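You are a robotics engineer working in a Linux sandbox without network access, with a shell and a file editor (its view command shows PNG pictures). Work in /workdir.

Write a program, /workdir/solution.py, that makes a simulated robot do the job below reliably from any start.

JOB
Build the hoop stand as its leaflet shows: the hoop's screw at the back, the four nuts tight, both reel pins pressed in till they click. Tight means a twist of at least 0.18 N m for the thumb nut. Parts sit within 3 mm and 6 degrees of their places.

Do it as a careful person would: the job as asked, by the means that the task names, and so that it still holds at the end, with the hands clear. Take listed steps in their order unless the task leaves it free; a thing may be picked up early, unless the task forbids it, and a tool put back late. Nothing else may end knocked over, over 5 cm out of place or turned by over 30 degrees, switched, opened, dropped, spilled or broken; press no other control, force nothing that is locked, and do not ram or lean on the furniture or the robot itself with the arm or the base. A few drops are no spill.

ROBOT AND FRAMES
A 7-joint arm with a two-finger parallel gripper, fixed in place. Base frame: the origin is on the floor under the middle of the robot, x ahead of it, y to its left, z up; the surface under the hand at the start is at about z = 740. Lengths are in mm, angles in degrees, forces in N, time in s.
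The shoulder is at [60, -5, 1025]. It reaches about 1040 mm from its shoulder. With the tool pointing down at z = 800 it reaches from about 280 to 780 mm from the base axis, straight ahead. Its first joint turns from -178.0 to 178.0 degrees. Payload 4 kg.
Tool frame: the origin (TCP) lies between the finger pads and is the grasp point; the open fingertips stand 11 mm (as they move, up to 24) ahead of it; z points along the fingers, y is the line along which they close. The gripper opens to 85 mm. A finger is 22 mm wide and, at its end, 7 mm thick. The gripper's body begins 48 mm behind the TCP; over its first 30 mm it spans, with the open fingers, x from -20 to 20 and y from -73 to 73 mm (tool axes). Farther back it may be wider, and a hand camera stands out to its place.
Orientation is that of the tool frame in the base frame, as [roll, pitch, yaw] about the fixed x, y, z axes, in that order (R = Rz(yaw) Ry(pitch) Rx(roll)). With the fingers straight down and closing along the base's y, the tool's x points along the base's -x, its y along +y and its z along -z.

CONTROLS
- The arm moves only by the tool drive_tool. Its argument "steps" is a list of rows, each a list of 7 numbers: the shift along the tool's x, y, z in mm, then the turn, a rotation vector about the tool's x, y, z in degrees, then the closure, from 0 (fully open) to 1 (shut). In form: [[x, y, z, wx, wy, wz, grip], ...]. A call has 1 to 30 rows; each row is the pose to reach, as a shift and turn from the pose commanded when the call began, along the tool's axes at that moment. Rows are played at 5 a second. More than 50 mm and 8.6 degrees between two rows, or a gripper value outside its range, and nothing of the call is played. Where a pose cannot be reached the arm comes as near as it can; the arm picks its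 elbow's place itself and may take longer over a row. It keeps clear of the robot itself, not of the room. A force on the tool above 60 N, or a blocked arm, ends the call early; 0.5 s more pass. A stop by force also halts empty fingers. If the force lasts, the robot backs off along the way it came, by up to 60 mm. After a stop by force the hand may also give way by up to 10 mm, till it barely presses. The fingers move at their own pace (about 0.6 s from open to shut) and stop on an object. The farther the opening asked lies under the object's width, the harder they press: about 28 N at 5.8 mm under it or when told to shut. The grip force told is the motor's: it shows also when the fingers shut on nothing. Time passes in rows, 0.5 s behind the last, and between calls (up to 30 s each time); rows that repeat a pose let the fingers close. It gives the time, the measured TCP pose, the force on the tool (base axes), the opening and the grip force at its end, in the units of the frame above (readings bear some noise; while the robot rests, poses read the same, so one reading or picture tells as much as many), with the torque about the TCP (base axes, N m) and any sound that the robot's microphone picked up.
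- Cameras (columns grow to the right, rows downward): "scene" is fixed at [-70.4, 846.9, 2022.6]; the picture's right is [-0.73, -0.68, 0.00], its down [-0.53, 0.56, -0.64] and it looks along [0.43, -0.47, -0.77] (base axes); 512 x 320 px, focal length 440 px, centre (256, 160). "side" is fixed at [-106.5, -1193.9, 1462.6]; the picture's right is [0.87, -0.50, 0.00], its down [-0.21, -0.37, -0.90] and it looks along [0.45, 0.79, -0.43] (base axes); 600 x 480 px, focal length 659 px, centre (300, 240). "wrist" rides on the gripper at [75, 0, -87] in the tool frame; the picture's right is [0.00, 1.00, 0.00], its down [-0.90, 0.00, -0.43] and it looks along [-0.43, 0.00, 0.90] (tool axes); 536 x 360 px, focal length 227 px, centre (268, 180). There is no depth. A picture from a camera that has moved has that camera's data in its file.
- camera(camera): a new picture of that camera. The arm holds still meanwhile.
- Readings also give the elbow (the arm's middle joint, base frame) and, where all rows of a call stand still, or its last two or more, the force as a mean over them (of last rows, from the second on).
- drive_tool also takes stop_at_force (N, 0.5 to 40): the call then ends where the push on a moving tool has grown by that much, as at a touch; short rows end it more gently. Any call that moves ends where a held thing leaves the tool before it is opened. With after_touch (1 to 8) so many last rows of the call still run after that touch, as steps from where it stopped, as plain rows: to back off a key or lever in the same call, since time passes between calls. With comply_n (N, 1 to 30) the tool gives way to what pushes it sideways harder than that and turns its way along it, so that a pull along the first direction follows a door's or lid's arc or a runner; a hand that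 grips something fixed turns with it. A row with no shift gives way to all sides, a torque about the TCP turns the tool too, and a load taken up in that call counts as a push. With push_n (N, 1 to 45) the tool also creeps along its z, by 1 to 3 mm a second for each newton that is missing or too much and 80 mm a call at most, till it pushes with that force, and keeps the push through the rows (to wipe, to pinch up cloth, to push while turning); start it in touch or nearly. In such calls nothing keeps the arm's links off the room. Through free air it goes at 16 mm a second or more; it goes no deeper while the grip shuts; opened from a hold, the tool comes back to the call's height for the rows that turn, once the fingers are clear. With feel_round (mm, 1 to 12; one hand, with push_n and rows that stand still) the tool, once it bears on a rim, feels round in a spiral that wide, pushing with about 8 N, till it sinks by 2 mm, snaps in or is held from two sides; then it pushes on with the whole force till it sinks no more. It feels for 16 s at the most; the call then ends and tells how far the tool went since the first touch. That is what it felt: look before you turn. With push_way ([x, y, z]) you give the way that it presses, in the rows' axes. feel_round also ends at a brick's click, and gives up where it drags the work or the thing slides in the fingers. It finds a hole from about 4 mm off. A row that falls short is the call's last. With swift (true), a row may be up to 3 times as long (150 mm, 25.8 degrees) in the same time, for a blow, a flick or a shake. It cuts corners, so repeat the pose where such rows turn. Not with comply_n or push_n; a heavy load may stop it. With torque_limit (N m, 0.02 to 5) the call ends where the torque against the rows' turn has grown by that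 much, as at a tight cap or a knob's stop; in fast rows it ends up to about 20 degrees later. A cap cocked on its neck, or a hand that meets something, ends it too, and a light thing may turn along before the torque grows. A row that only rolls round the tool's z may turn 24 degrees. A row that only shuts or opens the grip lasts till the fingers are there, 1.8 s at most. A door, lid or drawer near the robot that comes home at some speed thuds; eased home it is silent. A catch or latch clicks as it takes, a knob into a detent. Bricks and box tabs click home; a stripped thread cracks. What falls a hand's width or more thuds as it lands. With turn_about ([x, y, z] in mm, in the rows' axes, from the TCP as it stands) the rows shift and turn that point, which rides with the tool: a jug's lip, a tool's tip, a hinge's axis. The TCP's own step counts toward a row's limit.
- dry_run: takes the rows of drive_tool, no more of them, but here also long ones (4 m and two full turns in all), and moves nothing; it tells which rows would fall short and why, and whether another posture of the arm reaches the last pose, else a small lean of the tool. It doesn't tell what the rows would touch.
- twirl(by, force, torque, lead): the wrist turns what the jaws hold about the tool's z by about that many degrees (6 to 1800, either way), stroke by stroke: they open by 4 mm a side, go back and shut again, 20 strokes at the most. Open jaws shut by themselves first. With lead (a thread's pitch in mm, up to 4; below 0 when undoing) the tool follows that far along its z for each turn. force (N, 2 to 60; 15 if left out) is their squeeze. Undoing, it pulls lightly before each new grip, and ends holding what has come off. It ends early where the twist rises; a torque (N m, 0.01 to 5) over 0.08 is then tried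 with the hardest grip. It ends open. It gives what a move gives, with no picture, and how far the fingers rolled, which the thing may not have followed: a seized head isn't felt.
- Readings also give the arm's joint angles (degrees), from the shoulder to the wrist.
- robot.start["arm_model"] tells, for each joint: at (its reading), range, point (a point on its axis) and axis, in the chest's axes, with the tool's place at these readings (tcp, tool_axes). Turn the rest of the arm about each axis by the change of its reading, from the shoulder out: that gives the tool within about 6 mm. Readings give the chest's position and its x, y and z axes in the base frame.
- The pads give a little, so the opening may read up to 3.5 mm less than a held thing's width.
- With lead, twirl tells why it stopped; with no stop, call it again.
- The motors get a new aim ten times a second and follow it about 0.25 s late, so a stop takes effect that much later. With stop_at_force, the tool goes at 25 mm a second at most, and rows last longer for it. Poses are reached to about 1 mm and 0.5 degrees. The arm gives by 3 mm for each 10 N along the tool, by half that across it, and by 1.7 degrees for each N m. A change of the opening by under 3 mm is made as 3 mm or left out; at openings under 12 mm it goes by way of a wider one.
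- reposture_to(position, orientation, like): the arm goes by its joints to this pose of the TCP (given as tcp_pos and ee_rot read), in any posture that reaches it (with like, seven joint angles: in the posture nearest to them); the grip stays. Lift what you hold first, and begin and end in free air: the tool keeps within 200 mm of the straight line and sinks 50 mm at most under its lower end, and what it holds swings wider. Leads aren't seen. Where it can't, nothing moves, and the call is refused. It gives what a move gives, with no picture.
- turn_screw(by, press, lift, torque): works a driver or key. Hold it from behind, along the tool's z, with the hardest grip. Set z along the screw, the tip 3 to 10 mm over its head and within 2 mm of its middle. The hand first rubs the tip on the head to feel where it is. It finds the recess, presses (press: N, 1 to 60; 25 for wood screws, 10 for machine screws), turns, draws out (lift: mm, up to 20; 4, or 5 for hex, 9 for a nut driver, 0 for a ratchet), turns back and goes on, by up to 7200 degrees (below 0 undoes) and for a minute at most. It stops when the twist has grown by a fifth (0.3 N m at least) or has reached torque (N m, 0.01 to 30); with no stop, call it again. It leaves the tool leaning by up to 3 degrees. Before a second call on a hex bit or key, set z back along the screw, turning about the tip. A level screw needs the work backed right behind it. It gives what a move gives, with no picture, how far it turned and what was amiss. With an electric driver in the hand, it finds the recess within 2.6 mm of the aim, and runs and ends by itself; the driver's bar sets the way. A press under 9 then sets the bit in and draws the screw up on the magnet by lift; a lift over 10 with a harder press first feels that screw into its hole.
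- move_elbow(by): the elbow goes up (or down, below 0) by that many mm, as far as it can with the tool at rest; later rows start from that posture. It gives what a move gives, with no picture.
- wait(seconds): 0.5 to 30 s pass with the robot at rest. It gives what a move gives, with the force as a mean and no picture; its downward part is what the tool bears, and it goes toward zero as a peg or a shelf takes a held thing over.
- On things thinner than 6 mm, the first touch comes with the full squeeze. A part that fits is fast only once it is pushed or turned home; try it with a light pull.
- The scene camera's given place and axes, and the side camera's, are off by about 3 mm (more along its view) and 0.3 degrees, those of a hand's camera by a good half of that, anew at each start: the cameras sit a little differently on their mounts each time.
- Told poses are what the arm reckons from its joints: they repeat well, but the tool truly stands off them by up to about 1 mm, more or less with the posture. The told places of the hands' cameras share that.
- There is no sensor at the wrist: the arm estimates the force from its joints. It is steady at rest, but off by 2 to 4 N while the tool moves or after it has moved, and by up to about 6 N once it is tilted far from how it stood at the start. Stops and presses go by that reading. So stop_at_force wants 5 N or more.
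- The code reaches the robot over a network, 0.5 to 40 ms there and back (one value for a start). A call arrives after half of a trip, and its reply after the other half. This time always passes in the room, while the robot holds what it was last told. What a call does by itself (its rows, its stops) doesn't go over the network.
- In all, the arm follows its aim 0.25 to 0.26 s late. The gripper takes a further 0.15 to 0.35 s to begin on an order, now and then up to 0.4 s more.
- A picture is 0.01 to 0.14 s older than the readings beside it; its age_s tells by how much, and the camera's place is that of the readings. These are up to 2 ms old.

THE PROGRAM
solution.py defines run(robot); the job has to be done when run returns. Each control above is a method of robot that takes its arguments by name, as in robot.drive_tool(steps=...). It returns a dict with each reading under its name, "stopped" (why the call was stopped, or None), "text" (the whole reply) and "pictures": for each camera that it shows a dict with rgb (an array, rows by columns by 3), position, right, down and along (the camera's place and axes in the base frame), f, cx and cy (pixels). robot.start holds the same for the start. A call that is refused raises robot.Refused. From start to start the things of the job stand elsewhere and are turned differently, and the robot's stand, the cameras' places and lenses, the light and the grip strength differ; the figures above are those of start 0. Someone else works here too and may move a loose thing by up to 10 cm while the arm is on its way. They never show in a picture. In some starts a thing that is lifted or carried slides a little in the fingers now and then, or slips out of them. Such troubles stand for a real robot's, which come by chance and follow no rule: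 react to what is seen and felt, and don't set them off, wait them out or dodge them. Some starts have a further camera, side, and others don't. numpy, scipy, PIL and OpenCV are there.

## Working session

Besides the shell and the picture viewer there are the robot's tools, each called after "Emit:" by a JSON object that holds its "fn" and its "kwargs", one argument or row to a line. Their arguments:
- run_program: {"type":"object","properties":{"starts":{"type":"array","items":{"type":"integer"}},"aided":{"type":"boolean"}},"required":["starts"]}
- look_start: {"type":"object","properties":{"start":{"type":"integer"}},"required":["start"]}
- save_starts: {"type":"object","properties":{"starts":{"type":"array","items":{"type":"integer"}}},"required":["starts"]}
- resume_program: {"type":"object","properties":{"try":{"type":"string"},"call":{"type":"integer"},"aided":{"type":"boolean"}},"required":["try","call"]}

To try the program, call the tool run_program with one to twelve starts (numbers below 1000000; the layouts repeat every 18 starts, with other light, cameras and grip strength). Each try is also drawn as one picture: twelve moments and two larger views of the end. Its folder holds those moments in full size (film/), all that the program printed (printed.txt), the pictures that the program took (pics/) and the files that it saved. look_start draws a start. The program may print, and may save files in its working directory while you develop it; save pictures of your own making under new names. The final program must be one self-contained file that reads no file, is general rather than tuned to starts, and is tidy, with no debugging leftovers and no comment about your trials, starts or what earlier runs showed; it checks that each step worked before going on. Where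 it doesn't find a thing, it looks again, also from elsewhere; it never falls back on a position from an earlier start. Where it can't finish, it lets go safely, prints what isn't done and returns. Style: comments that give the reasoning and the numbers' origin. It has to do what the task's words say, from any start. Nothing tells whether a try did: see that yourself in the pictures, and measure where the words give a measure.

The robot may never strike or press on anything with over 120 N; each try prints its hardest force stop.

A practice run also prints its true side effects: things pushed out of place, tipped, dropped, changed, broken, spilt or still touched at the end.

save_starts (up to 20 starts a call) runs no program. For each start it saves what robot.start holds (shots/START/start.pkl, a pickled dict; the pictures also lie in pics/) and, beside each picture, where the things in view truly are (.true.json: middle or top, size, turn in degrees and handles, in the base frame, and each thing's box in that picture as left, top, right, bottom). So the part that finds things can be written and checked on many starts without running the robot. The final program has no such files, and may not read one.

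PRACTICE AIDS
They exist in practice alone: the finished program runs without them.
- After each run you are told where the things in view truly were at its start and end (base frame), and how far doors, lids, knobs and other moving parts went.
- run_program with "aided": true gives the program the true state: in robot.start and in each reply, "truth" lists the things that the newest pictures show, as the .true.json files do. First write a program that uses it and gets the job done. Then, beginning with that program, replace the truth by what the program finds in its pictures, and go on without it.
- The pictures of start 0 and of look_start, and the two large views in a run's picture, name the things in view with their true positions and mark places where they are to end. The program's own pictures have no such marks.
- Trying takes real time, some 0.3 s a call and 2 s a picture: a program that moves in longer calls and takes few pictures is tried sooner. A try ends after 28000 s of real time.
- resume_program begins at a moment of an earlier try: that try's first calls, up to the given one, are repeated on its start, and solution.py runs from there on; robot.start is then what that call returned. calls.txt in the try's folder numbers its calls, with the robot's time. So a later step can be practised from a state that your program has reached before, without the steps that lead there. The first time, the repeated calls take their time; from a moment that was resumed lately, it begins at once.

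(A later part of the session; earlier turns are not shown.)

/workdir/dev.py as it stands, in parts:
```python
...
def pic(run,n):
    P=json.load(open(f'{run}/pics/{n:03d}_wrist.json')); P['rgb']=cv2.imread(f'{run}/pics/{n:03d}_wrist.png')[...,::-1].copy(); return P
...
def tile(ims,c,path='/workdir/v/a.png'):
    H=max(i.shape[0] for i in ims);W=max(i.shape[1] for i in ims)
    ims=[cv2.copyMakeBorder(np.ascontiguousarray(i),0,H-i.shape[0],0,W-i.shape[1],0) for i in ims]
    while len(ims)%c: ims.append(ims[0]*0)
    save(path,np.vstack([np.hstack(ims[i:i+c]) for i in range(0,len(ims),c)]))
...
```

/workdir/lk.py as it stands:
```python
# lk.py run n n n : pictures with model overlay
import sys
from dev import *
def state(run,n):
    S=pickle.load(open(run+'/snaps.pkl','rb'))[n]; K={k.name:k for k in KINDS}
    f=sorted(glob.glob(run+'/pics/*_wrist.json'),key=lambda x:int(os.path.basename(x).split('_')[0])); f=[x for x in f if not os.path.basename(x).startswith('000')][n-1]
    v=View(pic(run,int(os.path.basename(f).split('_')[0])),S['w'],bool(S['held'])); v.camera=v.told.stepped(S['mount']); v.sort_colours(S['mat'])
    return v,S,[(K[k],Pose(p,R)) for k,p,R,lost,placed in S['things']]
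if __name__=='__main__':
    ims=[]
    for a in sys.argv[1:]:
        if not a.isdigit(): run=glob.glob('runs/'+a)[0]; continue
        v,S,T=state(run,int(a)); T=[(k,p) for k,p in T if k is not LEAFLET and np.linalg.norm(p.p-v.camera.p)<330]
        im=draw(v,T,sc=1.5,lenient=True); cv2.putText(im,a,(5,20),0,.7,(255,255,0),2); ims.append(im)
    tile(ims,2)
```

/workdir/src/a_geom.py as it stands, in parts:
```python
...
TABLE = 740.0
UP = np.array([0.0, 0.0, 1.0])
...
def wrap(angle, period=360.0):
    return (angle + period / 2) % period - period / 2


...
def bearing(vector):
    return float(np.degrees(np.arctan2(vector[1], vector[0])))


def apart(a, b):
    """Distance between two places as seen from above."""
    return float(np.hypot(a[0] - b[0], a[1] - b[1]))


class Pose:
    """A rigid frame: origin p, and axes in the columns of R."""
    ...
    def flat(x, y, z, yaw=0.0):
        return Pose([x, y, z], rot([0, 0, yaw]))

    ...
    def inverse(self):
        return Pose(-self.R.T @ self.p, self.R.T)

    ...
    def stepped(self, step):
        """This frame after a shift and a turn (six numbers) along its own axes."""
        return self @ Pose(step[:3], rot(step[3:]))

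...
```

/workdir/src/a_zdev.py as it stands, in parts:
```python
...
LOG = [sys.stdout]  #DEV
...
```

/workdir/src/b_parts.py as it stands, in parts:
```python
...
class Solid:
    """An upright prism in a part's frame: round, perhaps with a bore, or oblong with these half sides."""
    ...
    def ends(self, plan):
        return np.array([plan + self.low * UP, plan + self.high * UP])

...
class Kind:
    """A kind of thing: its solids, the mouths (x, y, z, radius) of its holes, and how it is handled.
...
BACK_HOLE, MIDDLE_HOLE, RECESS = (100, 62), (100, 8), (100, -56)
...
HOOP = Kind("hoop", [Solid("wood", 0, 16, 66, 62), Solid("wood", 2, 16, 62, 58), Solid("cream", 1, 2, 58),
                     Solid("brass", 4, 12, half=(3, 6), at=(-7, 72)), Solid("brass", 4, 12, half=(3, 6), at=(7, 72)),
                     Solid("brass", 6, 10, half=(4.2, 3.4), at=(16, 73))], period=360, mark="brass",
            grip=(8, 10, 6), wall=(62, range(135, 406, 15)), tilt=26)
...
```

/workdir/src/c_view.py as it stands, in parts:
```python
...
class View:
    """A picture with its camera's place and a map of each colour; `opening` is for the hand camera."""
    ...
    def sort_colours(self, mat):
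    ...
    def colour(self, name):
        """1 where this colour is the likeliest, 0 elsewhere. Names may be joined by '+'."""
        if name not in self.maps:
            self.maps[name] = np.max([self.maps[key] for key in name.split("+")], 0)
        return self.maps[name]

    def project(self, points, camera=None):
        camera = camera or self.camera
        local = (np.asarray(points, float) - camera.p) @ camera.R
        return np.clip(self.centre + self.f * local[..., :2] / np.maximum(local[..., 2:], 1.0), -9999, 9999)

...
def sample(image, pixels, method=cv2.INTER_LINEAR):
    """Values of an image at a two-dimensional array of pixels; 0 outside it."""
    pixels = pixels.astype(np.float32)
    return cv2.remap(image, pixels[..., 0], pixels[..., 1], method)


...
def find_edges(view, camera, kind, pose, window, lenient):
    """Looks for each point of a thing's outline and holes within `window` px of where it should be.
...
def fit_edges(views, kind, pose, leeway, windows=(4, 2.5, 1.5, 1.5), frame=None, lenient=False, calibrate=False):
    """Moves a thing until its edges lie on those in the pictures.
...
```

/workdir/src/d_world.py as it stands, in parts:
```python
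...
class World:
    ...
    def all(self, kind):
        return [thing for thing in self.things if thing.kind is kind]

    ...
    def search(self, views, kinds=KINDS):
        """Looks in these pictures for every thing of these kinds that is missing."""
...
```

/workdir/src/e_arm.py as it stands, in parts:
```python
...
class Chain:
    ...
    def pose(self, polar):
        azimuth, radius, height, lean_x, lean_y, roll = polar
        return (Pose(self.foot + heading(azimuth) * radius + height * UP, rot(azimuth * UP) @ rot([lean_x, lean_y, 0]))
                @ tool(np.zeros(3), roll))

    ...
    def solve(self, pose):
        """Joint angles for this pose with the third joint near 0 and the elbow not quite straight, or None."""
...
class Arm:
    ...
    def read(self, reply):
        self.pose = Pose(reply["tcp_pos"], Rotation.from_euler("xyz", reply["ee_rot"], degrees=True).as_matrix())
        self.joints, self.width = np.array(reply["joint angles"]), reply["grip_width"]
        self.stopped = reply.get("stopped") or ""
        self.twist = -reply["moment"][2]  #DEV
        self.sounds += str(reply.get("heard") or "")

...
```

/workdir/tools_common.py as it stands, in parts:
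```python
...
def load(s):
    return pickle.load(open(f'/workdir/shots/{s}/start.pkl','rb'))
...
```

View /workdir/v/b.png

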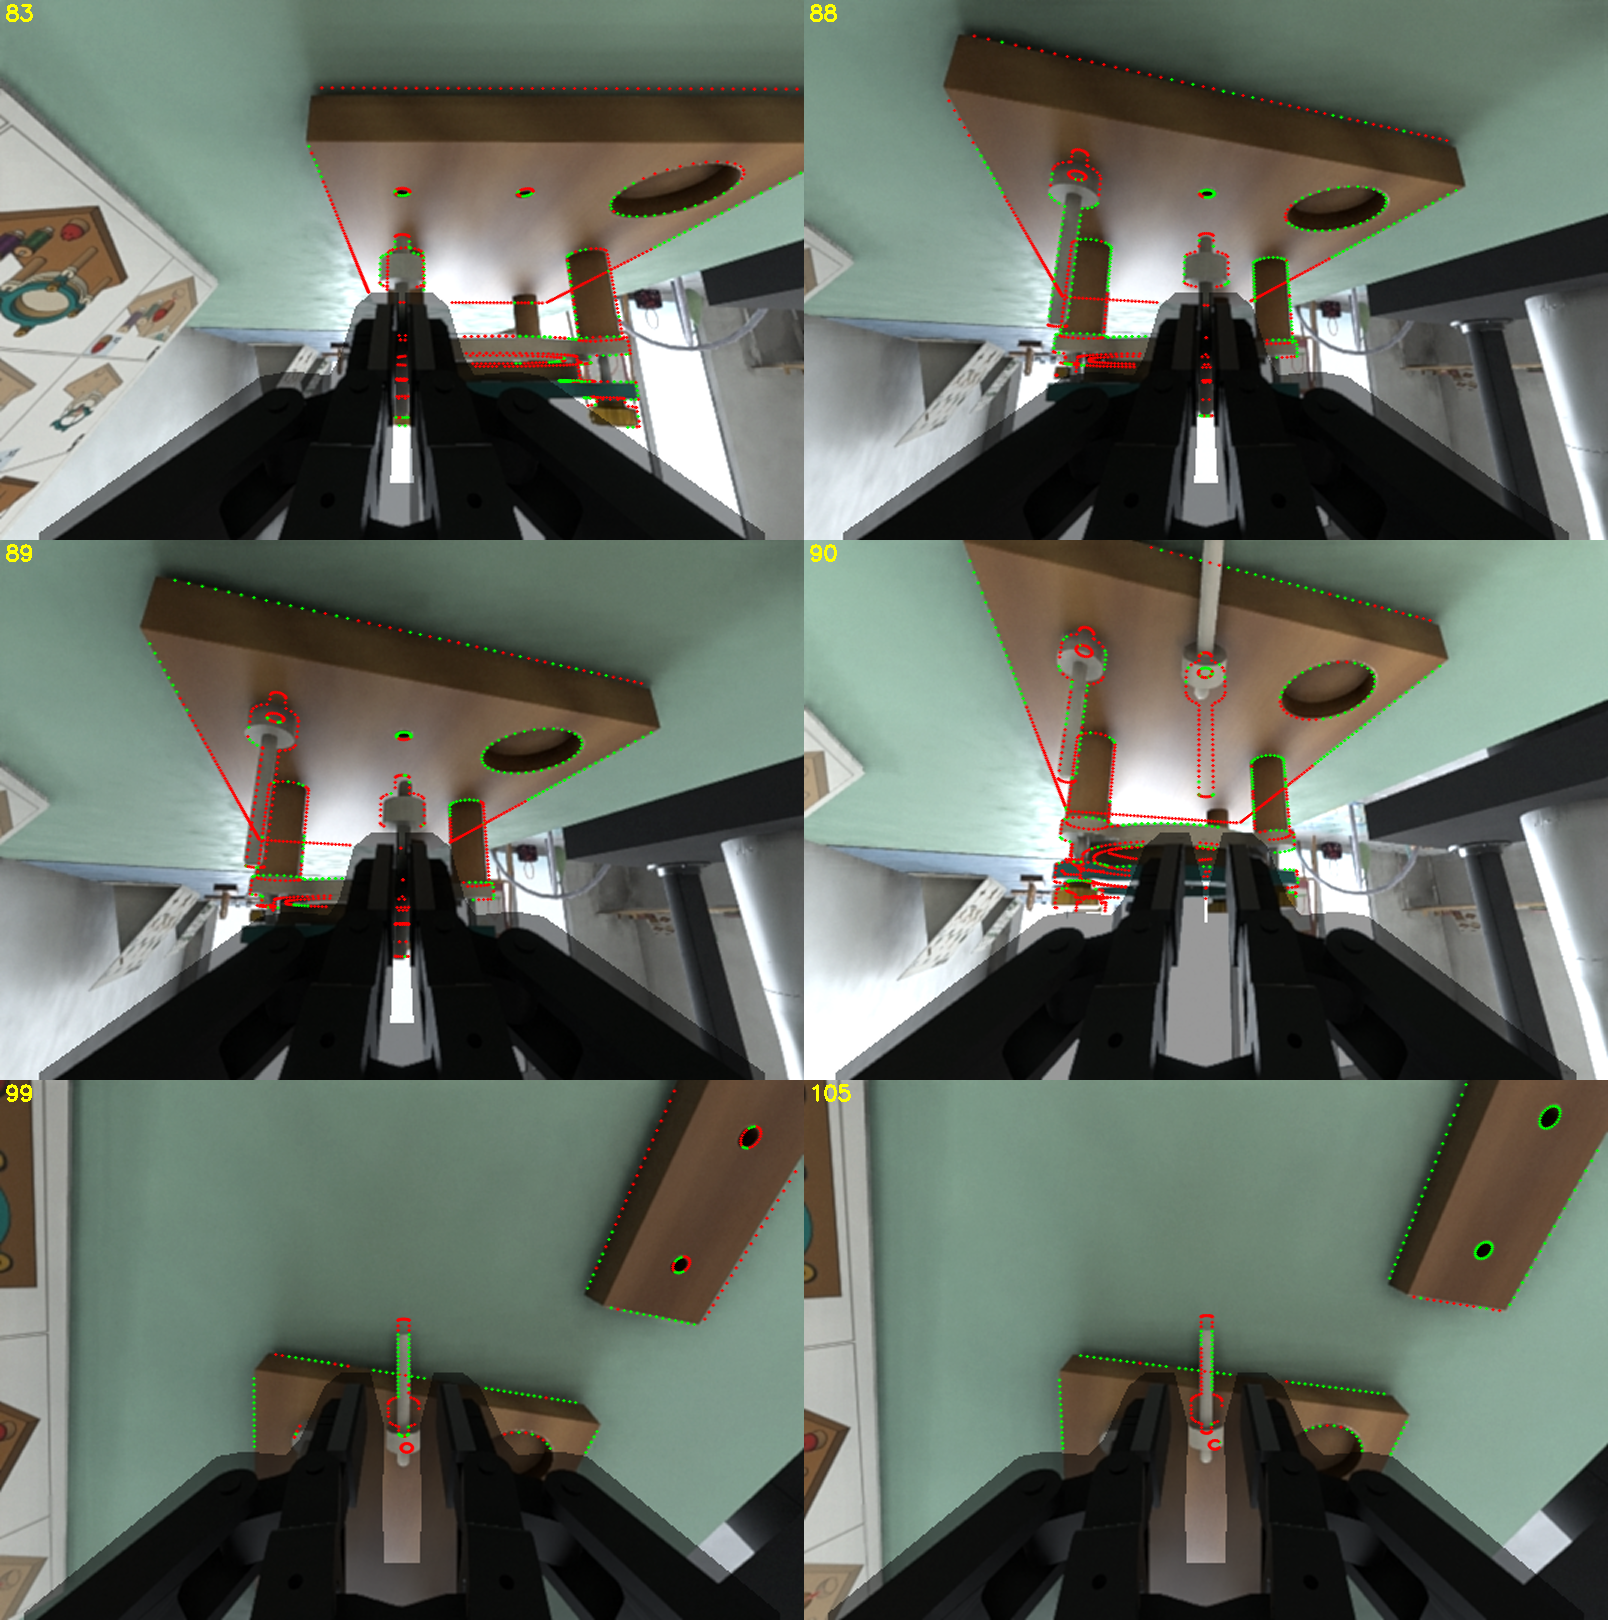

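```bash
cd /workdir; cat > pins3.py <<'P'
from lk import *
import re,sys
LOG[0]=None; OUT=[]; DATA=[]
for run in sorted(sum([glob.glob('runs/%s_*'%a) for a in sys.argv[1:]],[])):
    SS=pickle.load(open(run+'/snaps.pkl','rb')); step=-1
    for l in open(run+'/log.txt'):
        w=l.split()
        if len(w)<3: continue
        nums=lambda s:np.array([float(x) for x in re.findall(r'-?[\d.]+',s)])
        if w[1]=='STEP':
            step=int(w[2]); pr=[]
            if step==11: n0=n
        if w[1]=='look': n=int(w[2])
        if step not in (11,12): continue
        if w[1]=='gauge': g=nums(l.split('firm')[1])
        if w[1]=='probe':
            if not pr: first=(n,g)
            pr.append(nums(l.split('probe')[1]))
        if w[1]=='pressed' and 'snap' in l:
            S=SS[n]; R=S['tcp'][1]
            if -R[2,2]>.9: print(run[-3:],step,'upright',len(pr)); continue
            f=R[:2,2]/np.linalg.norm(R[:2,2]); s=np.array([-f[1],f[0]])
            base=lambda n:[Pose(p,R) for k,p,R,_,_ in SS[n]['things'] if k=='base'][0]
            H=np.r_[(BACK_HOLE,MIDDLE_HOLE)[step-11],22]; d=(base(n+1)(H)-base(n0+1)(H))[:2]
            print(run[-3:],step,'n%2d'%len(pr),'found f,s %5.1f %5.1f'%(pr[-1][1:]@f,pr[-1][1:]@s),' first %5.1f %5.1f'%(pr[0][1:]@f,pr[0][1:]@s),'left %.1f..%.1f in %.1f'%(pr[0][0],pr[max(len(pr)-2,0)][0],pr[-1][0]),' baseshift %5.1f %5.1f'%(d@f,d@s),'gauge',g[2:5].round(1),'%.2f'%g[0],'dir %.0f'%wrap(bearing(f)-base(n).yaw),n)
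P
python pins3.py 028 029
```

```text
221 11 upright 1
221 12 n 6 found f,s  -1.0  -0.4  first  -1.0  -0.9 left 10.3..10.1 in 1.2  baseshift   2.3  -0.3 gauge [-0.2  0.4  0.1] 0.64 dir -165 69
222 11 n 1 found f,s  -0.3  -0.6  first  -0.3  -0.6 left 4.7..4.7 in 4.7  baseshift   1.4  -0.1 gauge [-1.4  0.7  1.6] 0.53 dir 180 71
222 12 n 2 found f,s   0.7  -0.2  first  -0.9  -0.8 left 9.8..9.8 in 3.4  baseshift   2.6  -0.8 gauge [-0.9  0.5  0.9] 0.66 dir -165 83
226 11 n 1 found f,s   0.1  -1.1  first   0.1  -1.1 left 2.6..2.6 in 2.6  baseshift   0.4  -0.3 gauge [-0.5  0.2  0.5] 0.67 dir -150 67
226 12 n 3 found f,s  -1.6   0.4  first  -0.4  -0.8 left 10.6..10.6 in 1.4  baseshift   1.2  -0.5 gauge [-0.4  0.3  0.3] 0.46 dir -165 72
227 11 n 3 found f,s  -0.8  -0.4  first   0.1  -1.2 left 10.4..10.4 in 4.9  baseshift   0.9   0.8 gauge [-0.1 -0.4  0. ] 0.26 dir -180 66
227 12 n 6 found f,s  -1.5   0.2  first  -0.4  -0.3 left 10.6..10.7 in 3.6  baseshift   2.6  -0.4 gauge [-0.5 -0.5  0.4] 0.52 dir -165 71
229 11 upright 1
229 12 n 2 found f,s  -0.9  -0.0  first   0.2   0.5 left 9.8..9.8 in 2.0  baseshift   0.0   0.9 gauge [-0.  -0.2  0.2] 0.68 dir 90 73
230 11 n 1 found f,s  -0.1  -0.8  first  -0.1  -0.8 left 2.6..2.6 in 2.6  baseshift   0.8   0.5 gauge [-0.4 -1.3  0.3] 0.48 dir 165 76
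230 12 n 1 found f,s   0.3  -1.2  first   0.3  -1.2 left 4.7..4.7 in 4.7  baseshift   0.7   0.4 gauge [-0.6 -0.7  0.7] 0.63 dir 165 81
232 11 n 6 found f,s  -0.8  -1.5  first  -0.4  -1.0 left 11.0..10.7 in 4.4  baseshift   0.5   0.4 gauge [-0.4 -0.1  0.2] 0.62 dir 180 68
232 12 n25 found f,s  -3.3   1.2  first  -0.2  -0.1 left 11.6..10.9 in 5.6  baseshift   2.8  -1.2 gauge [-0.2 -0.6  0.2] 0.66 dir -165 74
233 11 n 1 found f,s  -0.0  -0.3  first  -0.0  -0.3 left 5.2..5.2 in 5.2  baseshift   0.4   0.3 gauge [-0.4 -0.1  0.4] 0.49 dir -180 70
233 12 n 1 found f,s  -0.4  -0.5  first  -0.4  -0.5 left 1.5..1.5 in 1.5  baseshift   0.9   0.4 gauge [-1.1  0.3  0.8] 0.83 dir -165 77
235 11 n 3 found f,s  -0.8  -0.9  first   0.1  -0.7 left 10.4..10.5 in 4.8  baseshift   1.3   0.5 gauge [-1.9  0.3  1.8] 0.69 dir 180 68
235 12 n17 found f,s  -1.6   1.2  first  -0.3  -1.1 left 11.2..10.3 in 4.5  baseshift   2.5  -0.3 gauge [-0.4 -0.4  0.2] 0.78 dir -165 74
236 11 n 1 found f,s   0.2  -0.4  first   0.2  -0.4 left 5.1..5.1 in 5.1  baseshift   0.1   1.3 gauge [-0.2 -0.  -0. ] 0.74 dir 165 68
236 12 n 2 found f,s   0.5  -0.7  first  -0.2  -0.2 left 10.2..10.2 in 5.1  baseshift   1.6   1.5 gauge [-0.6 -0.3  0.4] 0.71 dir 180 73
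237 11 n 1 found f,s   0.6  -0.3  first   0.6  -0.3 left 1.8..1.8 in 1.8  baseshift  -0.1  -0.3 gauge [ 0.4  0.1 -0.4] 0.42 dir 180 78
237 12 n 3 found f,s  -0.3  -0.3  first   0.4  -0.8 left 10.1..9.9 in 1.4  baseshift   0.6  -0.0 gauge [-0.2  0.5  0. ] 0.55 dir -165 81
238 11 upright 1
238 12 n 3 found f,s  -0.6  -0.0  first  -0.3   0.2 left 10.8..10.8 in 3.2  baseshift   1.3   0.2 gauge [-0.7  0.1  0.7] 0.62 dir -165 71
239 11 upright 1
239 12 n12 found f,s  -1.2   0.2  first   0.1   0.1 left 10.7..10.5 in 4.6  baseshift   2.7  -0.4 gauge [-0.1 -0.3 -0.1] 0.72 dir -165 74
240 11 n12 found f,s  -2.0  -0.3  first  -0.7  -1.2 left 9.3..9.5 in 3.8  baseshift   1.8   0.2 gauge [-0.5 -0.5  0.4] 0.43 dir -180 86
240 12 n 9 found f,s  -0.5  -0.8  first  -0.1   0.3 left 9.6..9.3 in 0.6  baseshift   2.6  -0.5 gauge [-0.6 -0.3  0.6] 0.63 dir -165 91
241 11 n 2 found f,s   0.7  -0.5  first   0.9  -0.3 left 10.3..10.3 in 4.8  baseshift   1.6  -0.2 gauge [-0.7  0.   0.6] 0.78 dir 180 83
242 11 n 3 found f,s  -1.5  -0.4  first  -0.7  -0.3 left 10.8..10.4 in 1.6  baseshift   0.0   0.0 gauge [-0.3 -0.6  0.2] 0.67 dir -150 80
242 12 n 3 found f,s  -0.5  -0.4  first  -0.1  -0.2 left 10.3..10.3 in 4.6  baseshift   0.8   0.2 gauge [-0.7 -0.4  0.6] 0.73 dir -165 87
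243 11 n 1 found f,s   0.1  -1.1  first   0.1  -1.1 left 4.3..4.3 in 4.3  baseshift  -0.0  -0.4 gauge [-0.7  0.6  0.8] 0.85 dir -165 72
243 12 n 1 found f,s   0.2  -0.7  first   0.2  -0.7 left 1.2..1.2 in 1.2  baseshift   0.8  -0.7 gauge [-0.7  0.6  0.5] 0.75 dir -165 78
244 11 n 1 found f,s  -0.4  -0.7  first  -0.4  -0.7 left 3.9..3.9 in 3.9  baseshift   1.1   0.6 gauge [-1.   0.1  0.8] 0.75 dir -165 76
244 12 n 1 found f,s  -0.2   0.1  first  -0.2   0.1 left 3.4..3.4 in 3.4  baseshift   1.3   0.1 gauge [-0.6 -0.1  0.4] 0.89 dir -165 81
```

```bash
cd /workdir; cat > bl.py <<'P'
from lk import *
LOG[0]=None; V=[]
for run in sorted(glob.glob('runs/029_*')):
    SS=pickle.load(open(run+'/snaps.pkl','rb')); k=[0,0]
    for n,S in SS.items():
        B=[Pose(p,R) for k_,p,R,_,_ in S['things'] if k_=='base'][0]
        if apart(B.p,S['tcp'][0])>230: continue
        t=int(-S['tcp'][1][2,2]<.8)
        if k[t]>=(3 if t else 12): continue
        v,S,T=state(run,n); e=B.inverse()(v.camera.p)
        if abs(e[0])<150 and abs(e[1])<110: continue
        k[t]+=1; V.append((t,v,B))
print(len(V),sum(t for t,_,_ in V))
for low in (0,1,1.5,2,2.5,3):
  for half in ((135,95),):
    K=Kind('b',[Solid('wood',low,22,half=half)],[(*BACK_HOLE, 22, 3.26), (*MIDDLE_HOLE, 22, 3.26), (*RECESS, 22, 23)])
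    R=[[],[]]
    for t,v,B in V:
        f=fit_edges([v],K,B,[1.5,1.5,1,0,0,1],(5,3,2,1.5)); R[t].append([f.share,f.count,f.pose.p[2]-TABLE])
    print(low,half,np.mean(R[0],0),np.mean(R[1],0))
P
python bl.py
```

```text
169 32
0 (135, 95) [  0.82 158.13  -0.42] [  0.44 122.94  -0.02]
1 (135, 95) [  0.82 158.52  -0.39] [  0.51 142.94   0.01]
1.5 (135, 95) [  0.82 158.55  -0.38] [  0.54 150.78   0.04]
2 (135, 95) [  0.82 158.58  -0.36] [  0.55 154.12   0.06]
2.5 (135, 95) [  0.82 158.68  -0.33] [  0.54 152.69   0.1 ]
3 (135, 95) [  0.82 158.64  -0.32] [  0.52 145.53   0.15]
```

```bash
cd /workdir; cat > bl2.py <<'P'
exec(open('bl.py').read().split('for low in')[0].replace('>=(3 if t else 12)','>=(4 if t else 7)').replace('if abs(e[0])<150 and abs(e[1])<110: continue',''))
from scipy.optimize import least_squares
names='low top hx hy bx by mx my rx ry rr hr'.split()
p=np.array([2,22,135,95,100,62,100,8,100,-56,23,3.26])
def mk(p): return Kind('b',[Solid('wood',p[0],p[1],half=(p[2],p[3]))],[(p[4],p[5],p[1],p[11]),(p[6],p[7],p[1],p[11]),(p[8],p[9],p[1],p[10])])
def cls(pts,p):
    c=np.full(len(pts),-1)
    edge=(np.abs(np.abs(pts[:,0])-p[2])<.01)|(np.abs(np.abs(pts[:,1])-p[3])<.01)
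    c[edge]=0
    for i,j in enumerate((4,6,8)): c[(np.hypot(pts[:,0]-p[j],pts[:,1]-p[j+1])<(25 if i==2 else 5))&~edge]=i+1
    return c
K=mk(p); rows=[]
for t,v,B in V:
    f=fit_edges([v],K,B,[1.5,1.5,1,.2,.2,1],(5,3,2,1.5)); pts,n,px,ok=find_edges(v,v.camera,K,f.pose,1.5,False)
    m=((v.project(f.pose(pts))-px)*n).sum(1); ok&=np.abs(m)<1.2; pts,n,px,m=pts[ok],n[ok],px[ok],m[ok]; c=cls(pts,p)
    D=np.zeros((len(pts),12,3)); lowp=pts[:,2]<10
    D[lowp,0,2]=1; D[~lowp,1,2]=1
    D[:,2,0]=np.sign(pts[:,0])*(np.abs(np.abs(pts[:,0])-135)<.01); D[:,3,1]=np.sign(pts[:,1])*(np.abs(np.abs(pts[:,1])-95)<.01)
    for i,j in enumerate((4,6,8)):
        k=c==i+1; D[k,j,0]=1; D[k,j+1,1]=1; r=pts[k]-[p[j],p[j+1],22]; D[k,10 if i==2 else 11]=r/np.linalg.norm(r,axis=1)[:,None]
    base=v.project(f.pose(pts))
    Jp=np.array([((v.project(f.pose(pts+.01*D[:,j]))-base)*n).sum(1)/.01 for j in range(12)]).T
    Jx=np.array([((v.project(f.pose.stepped(.01*np.eye(6)[j])(pts))-base)*n).sum(1)/.01 for j in range(6)]).T
    rows.append((t,Jp,Jx,m,f.pose.p[2]-TABLE))
for sel in ((0,),(1,),(0,1)):
    A=np.eye(12)*.5; b=np.zeros(12)
    for t,Jp,Jx,m,dz in rows:
        if t not in sel: continue
        W=np.linalg.inv(Jx.T@Jx+.5*np.diag(1/np.array([9,9,.7,.1,.1,9])**2)); Pj=Jp-Jx@(W@(Jx.T@Jp)); A+=Jp.T@Pj; b+=Pj.T@m
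    print(sel,dict(zip(names,(p-np.linalg.solve(A,b)).round(2).tolist())),np.mean([r[4] for r in rows if r[0] in sel]))
P
python bl2.py
```

```text
125 41
(0,) {'low': 1.98, 'top': 22.02, 'hx': 135.0, 'hy': 94.86, 'bx': 100.1, 'by': 61.99, 'mx': 100.11, 'my': 7.93, 'rx': 100.02, 'ry': -56.07, 'rr': 22.67, 'hr': 2.99} -0.25140164172462204
(1,) {'low': 2.44, 'top': 22.16, 'hx': 135.39, 'hy': 94.86, 'bx': 100.21, 'by': 61.93, 'mx': 100.27, 'my': 7.97, 'rx': 100.32, 'ry': -56.09, 'rr': 22.74, 'hr': 3.18} 0.020992906877664586
(0, 1) {'low': 2.31, 'top': 22.22, 'hx': 134.9, 'hy': 94.79, 'bx': 99.99, 'by': 61.95, 'mx': 100.02, 'my': 7.95, 'rx': 100.01, 'ry': -56.05, 'rr': 22.7, 'hr': 3.05} -0.16205622978307202
```

```bash
cd /workdir; python - <<'P'
import glob,re
for f in sorted(glob.glob('runs/02[489]_*/log.txt')):
    L=[l for l in open(f)]; g=None; seen=False
    for i,l in enumerate(L):
        w=l.split()
        if len(w)<2: continue
        if w[1]=='grip': g=l; seen=False; t0=int(w[0]); gp=re.findall(r'\[(.*?)\]',l)[0]
        if w[1]=='gauge' and not seen and ('ring' in l or 'hoop' in l) and 'tilt 0' not in g:
            seen=True; print(f[5:17],' '.join(w[2:4]),re.search(r'tilt \S+',g)[0],l[l.index('firm'):l.index(']')+1])
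        if 'slipped' in l:
            c=[x for x in L[i-6:i] if ' . ' in x][-1]
            print(f[5:17],'SLIP',' '.join(g.split()[2:4]),re.search(r'tilt \S+ w \S+',g)[0],'after',int(w[0])-t0,'s from',gp,'at',re.search(r'drive.*?\]',c)[0],c[c.index(' w '):].split('j3,7')[1][12:].strip()[:60])
P
python lk.py '029_start234' 36 39 40 && python - <<'P'
from lk import *
a=cv2.imread('v/a.png'); b=cv2.resize(cv2.imread('runs/029_start234/pics/042_wrist.png'),None,fx=1.5,fy=1.5); a[540:,804:]=b; cv2.imwrite('v/a.png',a)
P
```

```text
024_start215 clamp ring tilt 20 firm 0.78 192 [1.24 0.30 0.05 -0.33 -0.13 1.32]
024_start215 SLIP reel pin tilt 0 w 18 after 11 s from 491.99 219.28 766.41 at drive 20  [602.8, 81.3, 826.6] 0 stopped in row 20: the held thing left the tool; the comma
024_start216 clamp ring tilt 20 firm 0.08 23 [0.47 -0.36 -0.04 -0.03 -0.70 -0.04]
024_start218 SLIP reel pin tilt 0 w 6 after 9 s from 603.20 78.66 766.51 at drive 20  [555.2, 221.0, 926.9] stopped in row 9: the held thing left the tool; the commande
028_start221 clamp ring tilt 20 firm 0.60 162 [-0.67 1.71 -0.29 0.56 0.68 1.69]
028_start222 SLIP reel pin tilt 50 w 6 after 9 s from 391.06 -456.70 766.01 at drive 20  [395.8, -452.4, 824.5] 00 stopped in row 2: the held thing left the tool; the comma
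028_start223 SLIP thumb nut tilt 0 w 25 after 6 s from 400.18 136.48 767.56 at drive 3  [400.2, 135.5, 888.3] stopped in row 3: the held thing left the tool; the commande
028_start227 clamp ring tilt 20 firm 0.23 61 [-0.59 0.36 -0.62 -0.58 0.63 0.49]
028_start229 SLIP clamp ring tilt 0 w 15.50 after 7 s from 608.32 421.20 766.98 at drive 4  [607.7, 421.5, 904.7] 0 stopped in row 4: the held thing left the tool; the comman
028_start230 clamp ring tilt 20 firm 0.09 26 [0.26 -0.63 -0.16 -0.14 -0.23 0.07]
029_start233 clamp ring tilt 20 firm 0.53 127 [1.88 1.26 0.06 -0.00 -0.14 1.02]
029_start234 SLIP clamp ring tilt 20 w 15.50 after 8 s from 742.24 409.19 769.24 at drive 4  [742.7, 409.0, 866.6] 0 stopped in row 3: the held thing left the tool; the comman
029_start234 clamp ring tilt 20 firm 0.14 37 [-0.37 -0.13 0.06 0.00 0.66 -0.10]
029_start234 SLIP clamp ring tilt 20 w 15.50 after 16 s from 660.17 510.94 769.24 at drive 1  [496.8, 108.3, 898.9] stopped in row 1: the held thing left the tool; the commande
029_start235 SLIP green reel tilt 20 w 32 after 8 s from 669.82 -470.79 783.14 at drive 12  [659.7, -270.8, 862.1] 90 stopped in row 7: the held thing left the tool; the comma
029_start237 SLIP green reel tilt 20 w 32 after 9 s from 641.91 -523.57 783.14 at drive 2  [642.6, -523.5, 863.4] stopped in row 2: the held thing left the tool; the commande
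029_start239 clamp ring tilt 20 firm 0.43 115 [-0.33 1.57 -0.59 1.01 0.91 1.46]
029_start240 SLIP thumb nut tilt 0 w 25 after 7 s from 376.22 -120.18 767.56 at drive 3  [375.5, -120.0, 887.4] 0 stopped in row 3: the held thing left the tool; the comman
029_start241 SLIP thumb nut tilt 0 w 25 after 7 s from 344.21 15.75 767.56 at drive 4  [343.7, 16.1, 898.7] stopped in row 4: the held thing left the tool; the commande
```

View /workdir/v/a.png

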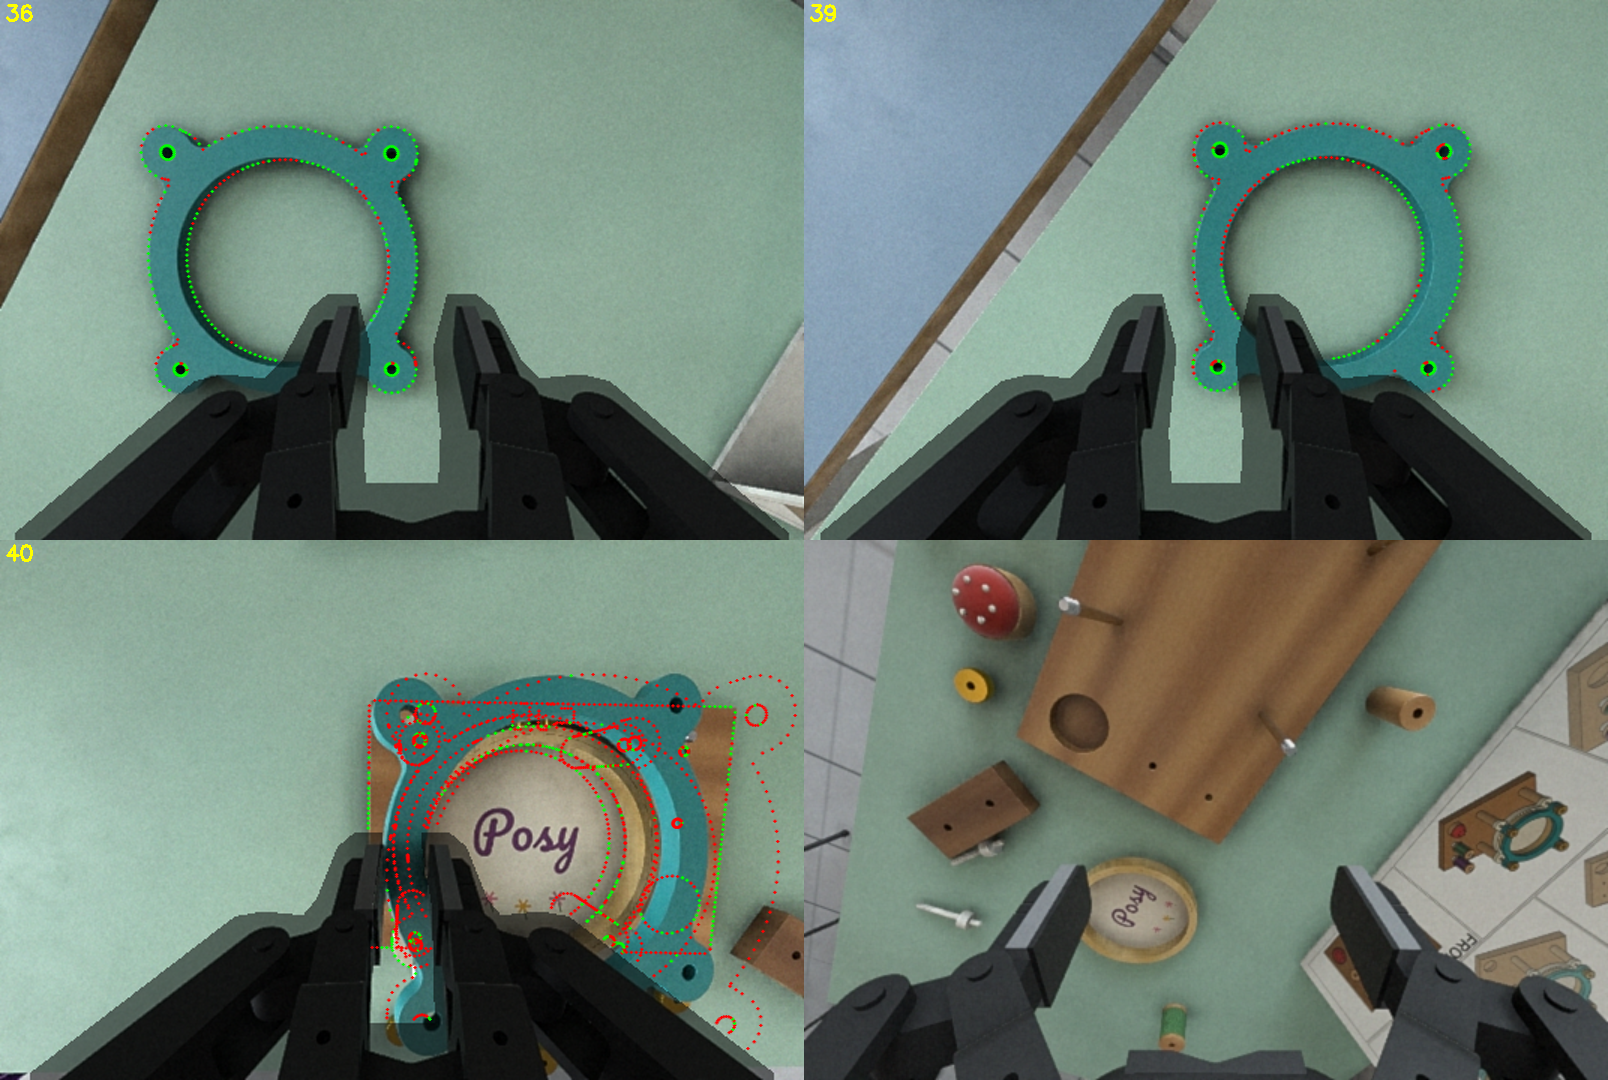

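```bash
cd /workdir; for s in 237 242; do awk '/STEP 5/{p=1} /STEP 6/{p=0} p' runs/029_start$s/log.txt | grep -v -E "^[0-9]+ +\. |travel|refit (base|pil|thu|reel|pin|gre|pur|cla)" | cut -c1-150; echo; done; awk '/STEP 9/{p=1} /STEP 10/{p=0} p' runs/029_start241/log.txt | grep -E "CONFIRM|gauge|TROUBLE|grip|probe" | cut -c1-150; grep -h "CONFIRM2 hoop" runs/02[89]*/log.txt | awk '{print $4,$NF}' | tr '\n' ' '
```

```text
313 STEP 5 hoop call 211
322 look 32 [595.20 -457.50 835.90]
322   refit hoop 0.77 233 [0.21 -0.15 0.00] 1.61
322 grip hoop <580.4 -398.1 740.0 y1.3 l0.0> [597.80 -457.64 771.04] yaw 16.31 tilt 0 w 8 28 slant 0.00
338 look 33 [454.20 -75.50 882.30]
338   gauge hoop firm 0.64 150 [-0.71 -0.20 -0.56 -0.37 -0.05 -0.12]
342   probe -0.25 [-0.26 -0.14]
346 look 34 [455.30 -76.60 931.50]
346 CONFIRM hoop 0.73 224 [0.56 -0.45 -0.33 -0.23 -0.31 -1.65]
367 CONFIRM2 hoop 0.80 774 [0.64 -0.42 -0.22 -1.21 0.20 -10.04]
367 TROUBLE the hoop does not sit in its place
376 look 39 [526.40 0.90 921.40]
376   refit hoop 0.64 193 [-0.36 -0.29 0.00] 5.64
376 grip hoop <514.8 -60.2 826.0 y-94.5 l0.0> [519.73 1.65 857.04] yaw -4.52 tilt 0 w 8 28 slant 0.00
385 look 40 [515.10 2.30 882.30]
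385   gauge hoop firm 0.68 162 [-0.20 0.48 -0.32 0.42 0.14 0.28]
387   probe 0.13 [0.74 0.17]
390 look 41 [515.20 2.30 931.60]
390 CONFIRM hoop 0.84 259 [-0.51 -0.41 0.17 0.28 0.37 -0.05]
411 CONFIRM2 hoop 0.85 814 [-0.26 -0.42 -0.21 -0.32 0.64 0.57]

306 STEP 5 hoop call 190
314 look 32 [647.90 -217.80 836.90]
314   refit hoop 0.84 222 [-0.78 -1.32 0.00] 12.34
314 grip hoop <666.1 -160.0 740.0 y99.3 l0.0> [644.20 -218.05 771.04] yaw -20.68 tilt 0 w 8 28 slant 0.00
330 look 33 [598.50 231.40 883.00]
330   gauge hoop firm 0.69 135 [-0.87 -0.24 -0.29 -0.01 0.24 -0.42]
333   probe -0.08 [0.52 0.47]
336 look 34 [599.10 229.40 930.90]
336 CONFIRM hoop 0.78 210 [-0.39 0.07 -0.26 -0.30 0.27 -0.34]
361 CONFIRM2 hoop 0.81 798 [-0.41 -0.33 0.27 -0.11 0.22 -11.89]
361 TROUBLE the hoop does not sit in its place
371 look 39 [558.10 119.60 921.30]
371   refit hoop 0.70 213 [-0.64 0.17 0.00] 0.61
371 grip hoop <561.7 181.6 826.0 y-108.3 l0.0> [558.07 119.68 857.04] yaw -3.35 tilt 0 w 8 28 slant 0.00
381 look 40 [569.50 119.50 882.50]
381   gauge hoop firm 0.59 140 [0.48 -0.40 0.04 0.25 0.10 0.42]
383   probe -0.09 [-0.16 -0.39]
386 look 41 [569.70 119.60 931.10]
386 CONFIRM hoop 0.78 240 [-0.09 0.11 0.12 0.30 -0.02 -0.13]
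408 CONFIRM2 hoop 0.83 801 [-0.52 0.27 0.32 0.26 -0.23 -0.60]

599 grip thumb nut <342.3 90.4 740.0 y0.0 l0.0> [342.32 90.44 767.56] yaw 15.00 tilt 0 w 25 45 slant 0.00
609   gauge thumb nut firm 0.38 16 [-0.04 0.28 0.00 -0.00 0.02 0.00]
613   gauge thumb nut firm 0.63 32 [-0.69 -0.40 0.33 -0.03 0.12 0.00]
617   probe -0.47 [0.17 0.33]
620 CONFIRM thumb nut 0.17 9 [0.57 2.93 -0.95 -0.16 0.00 0.00]
642 CONFIRM2 thumb nut 0.23 42 [0.08 -0.93 -0.22 0.05 0.00 0.00]
642 TROUBLE the thumb nut does not sit in its place
652 grip thumb nut <400.2 137.7 740.0 y0.0 l0.0> [400.17 137.67 767.56] yaw 45.00 tilt 0 w 25 45 slant 0.00
664   gauge thumb nut firm 0.98 41 [-0.69 -0.34 0.08 0.07 -0.07 -0.00]
672   probe -0.52 [0.21 0.35]
676 CONFIRM thumb nut 0.87 47 [0.17 1.00 -0.01 0.05 -0.05 0.00]
678 grip thumb nut <611.1 127.3 857.0 y-37.9 l0.0> [611.11 127.29 884.56] yaw 15.00 tilt 0 w 25 45 slant 0.00
0.79 1.69] 0.79 -0.65] 0.82 -1.18] 0.81 1.50] 0.83 -1.17] 0.85 -1.11] 0.76 0.29] 0.81 1.67] 0.72 0.22] 0.81 -0.66] 0.82 -0.05] 0.82 -1.56] 0.85 -1.14] 0.76 1.32] 0.77 -1.65] 0.74 1.07] 0.80 -10.04] 0.85 0.57] 0.77 -1.82] 0.85 1.56] 0.81 -1.85] 0.78 0.06] 0.81 -11.89] 0.83 -0.60] 0.81 -0.92] 0.74 0.49] 
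```

```bash
cd /workdir; cat > hy.py <<'P'
from lk import *
LOG[0]=None
T0=dict(zip(range(233,245),[-46,97,-9,37,0,-15,178,-20,-178,87,10,-25])); T1=dict(zip(range(233,245),[-46,-90,-90,-48,-90,-91,-89,-91,-83,-97,-90,-97]))
def wview(run,n,S,w):
    f=sorted(glob.glob(run+'/pics/*_wrist.json'),key=lambda x:int(os.path.basename(x).split('_')[0])); f=[x for x in f if not os.path.basename(x).startswith('000')][n-1]
    v=View(pic(run,int(os.path.basename(f).split('_')[0])),w,False); v.camera=v.told.stepped(S['mount']); v.sort_colours(S['mat']); return v
CASES=[]
for s in T0:
    run='runs/029_start%d'%s; L=open(run+'/log.txt').read(); L=L[L.index('STEP 5'):L.index('STEP 6')].split('\n'); looks=[]
    for l in L:
        w=l.split()
        if len(w)>2 and w[1]=='look': n=int(w[2])
        if len(w)>2 and w[1]=='grip' and not any(c[0]==s for c in CASES):
            v,S,T=state(run,n); p=[float(x) for x in l[l.index('<')+1:].split()[:3]]; CASES.append((s,'pick',[v],Pose.flat(*p,T0[s])))
        if len(w)>2 and w[1]=='CONFIRM': last=n
    v,S,T=state(run,last); P=[p for k,p in T if k is HOOP][0]; vs=[wview(run,last+i,S,S['w']) for i in range(1,5)]
    P=fit_edges(vs,HOOP,Pose.flat(*P.p,T1[s]),[1.5,1.5,1,0,0,0],lenient=True).pose
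    CASES.append((s,'seat',[v]+vs,P))
if __name__=='__main__':
    ims=[]
    for s,k,vs,P in CASES:
        v=vs[0]; c=v.project(P([5,72,8])); sc=5
        im=cv2.resize(np.clip(v.rgb*1.2,0,255).astype(np.uint8),None,fx=sc,fy=sc,interpolation=cv2.INTER_CUBIC)
        for so in HOOP.solids[3:]:
            h=cv2.convexHull(np.float32((v.project(P(so.ends(so.corners))).reshape(-1,2)+.5)*sc-.5)); cv2.polylines(im,[np.int32(h)],True,(0,0,255),1)
        m=cv2.resize(v.colour('brass')*v.clear,None,fx=sc,fy=sc,interpolation=cv2.INTER_NEAREST)>0; im[m&((np.indices(m.shape)%5==2).all(0))]=(255,0,0)
        ims.append(cv2.getRectSubPix(im,(260,260),tuple(map(float,c*sc))))
    tile(ims,6)
P
python hy.py
```

```text
(no output)
```

View /workdir/v/a.png

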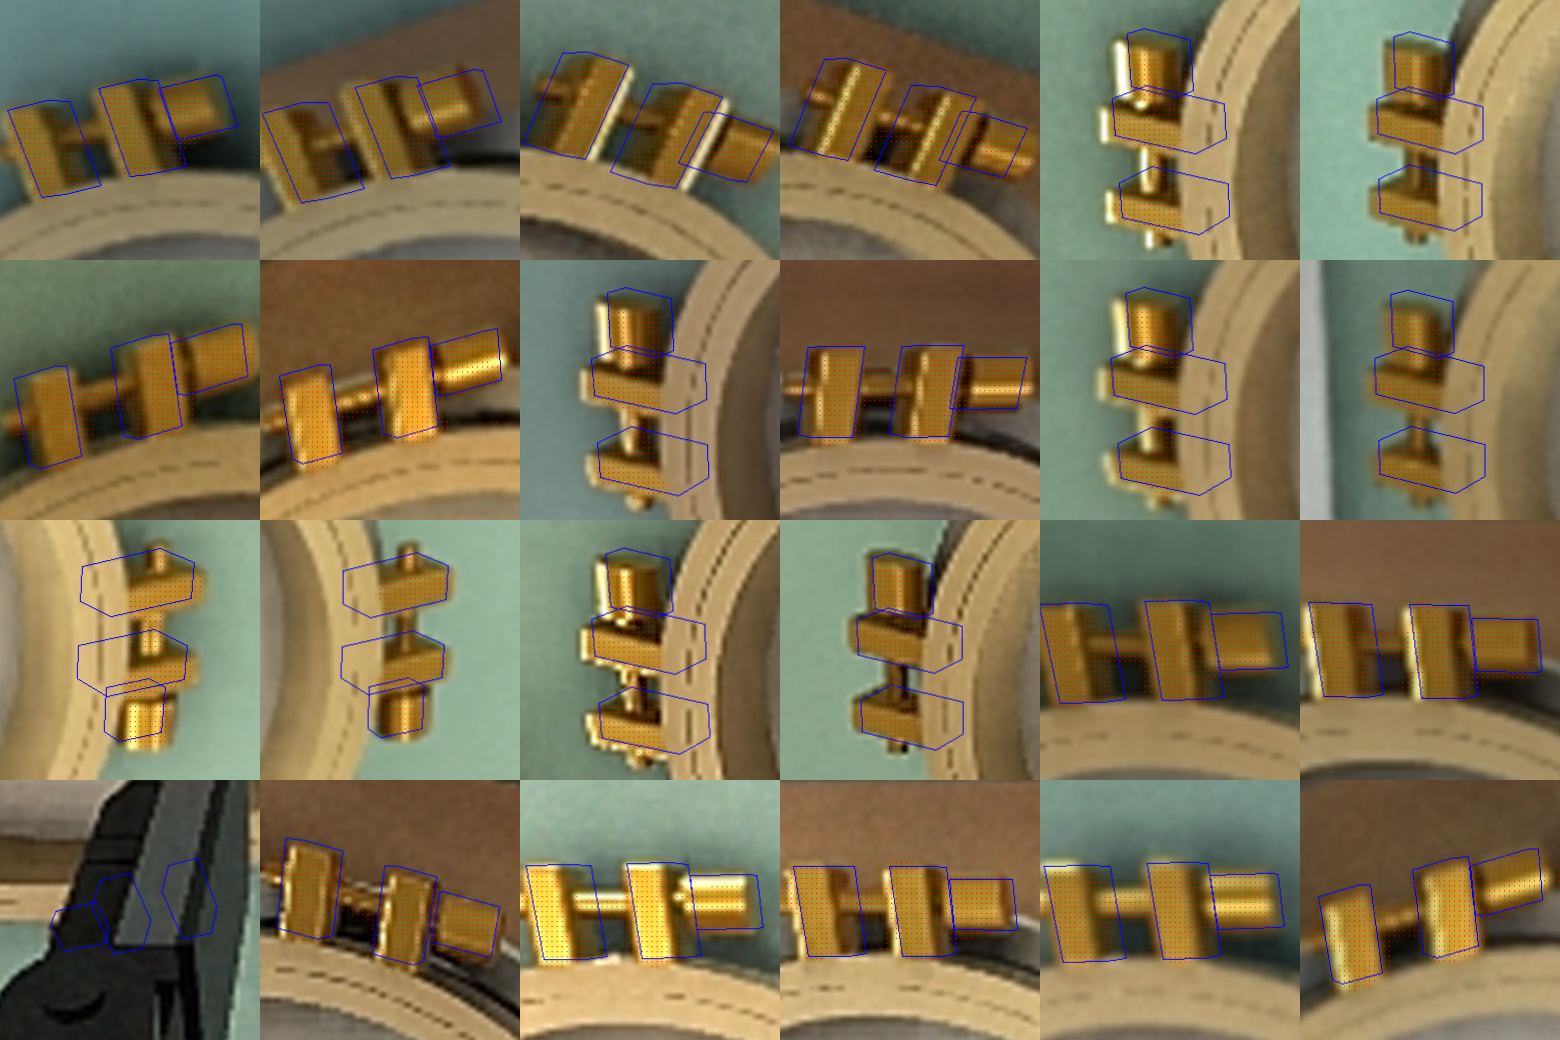

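```bash
cd /workdir; cat > hy2.py <<'P'
from hy import *
SCREW=np.vstack([so.rim+9*UP-0.3*(so.rim-so.at) for so in HOOP.solids[3:]])
def est(views,pose):
    turns=np.arange(-30,30.1,.5)
    pts=np.array([(pose@Pose.flat(0,0,0,t))(SCREW) for t in turns])
    sh=np.mean([sample(v.colour('brass')*v.clear,v.project(pts)).mean(1) for v in views],0)
    sm=cv2.GaussianBlur(sh[None],(0,0),3)[0]
    b=sm.argmax(); return turns[b],sm[b],sm[np.abs(turns-turns[b])>6].max()
for s,k,vs,P in CASES:
    out=[]
    for V in ([vs[:1]] if k=='pick' else [vs[:1],vs[1:]]):
        t,a,b=est(V,P); f=fit_edges(V,HOOP,P@Pose.flat(0,0,0,t),[1.5,1.5,0,0,0,1.5],(3,2,1.5),lenient=True)
        out+=['| %5.1f %.2f %.2f -> %5.1f'%(t,a,b,wrap(f.pose.yaw-P.yaw))]
    print(s,k,*out)
P
python hy2.py; python lk.py 029_start241 $(awk '/STEP 9/{p=1} /STEP 10/{p=0} p' runs/029_start241/log.txt | grep -E " look " | awk '{print $3}' | sed -n 1,4p)
```

```text
233 pick |   1.0 0.95 0.54 ->   1.1
233 seat |   2.0 0.97 0.58 ->   2.0 |   1.0 0.54 0.30 ->   1.0
234 pick |  -0.5 0.89 0.50 ->  -0.7
234 seat |  -1.5 0.98 0.62 ->  -1.5 |  -0.5 0.57 0.31 ->  -0.5
235 pick |   1.0 0.63 0.40 ->   1.2
235 seat |   1.0 0.72 0.46 ->   0.8 |   0.0 0.58 0.32 ->  -0.0
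236 pick |  -0.5 0.95 0.54 ->  -0.7
236 seat |   0.0 0.95 0.54 ->  -0.3 |   1.0 0.60 0.32 ->   1.0
237 pick |   1.5 0.70 0.45 ->   1.2
237 seat |  -0.5 0.96 0.57 ->  -0.1 |   0.5 0.59 0.33 ->   0.5
238 pick |   1.0 0.68 0.43 ->   1.3
238 seat |   1.5 0.72 0.42 ->   1.3 |   0.5 0.57 0.31 ->   0.3
239 pick |   0.0 0.72 0.50 ->  -0.8
239 seat |   0.0 0.76 0.46 ->  -0.6 |   0.5 0.64 0.34 ->   0.6
240 pick |   1.0 0.65 0.45 ->   1.2
240 seat |   0.0 0.70 0.45 ->  -0.2 |  -1.0 0.59 0.33 ->  -1.1
241 pick |   1.5 0.97 0.57 ->   0.9
241 seat |   0.5 0.92 0.51 ->   0.1 |   0.0 0.54 0.26 ->   0.3
242 pick | -30.0 0.00 0.00 -> -30.0
242 seat |  -0.5 0.92 0.52 ->  -0.1 |  -0.5 0.58 0.34 ->  -0.6
243 pick |   1.0 0.87 0.51 ->   0.6
243 seat |   1.0 0.95 0.56 ->   0.9 |   0.0 0.57 0.29 ->  -0.1
244 pick |   0.5 0.95 0.54 ->   0.5
244 seat |   0.0 0.96 0.58 ->  -0.4 |   1.0 0.52 0.26 ->   0.9
```

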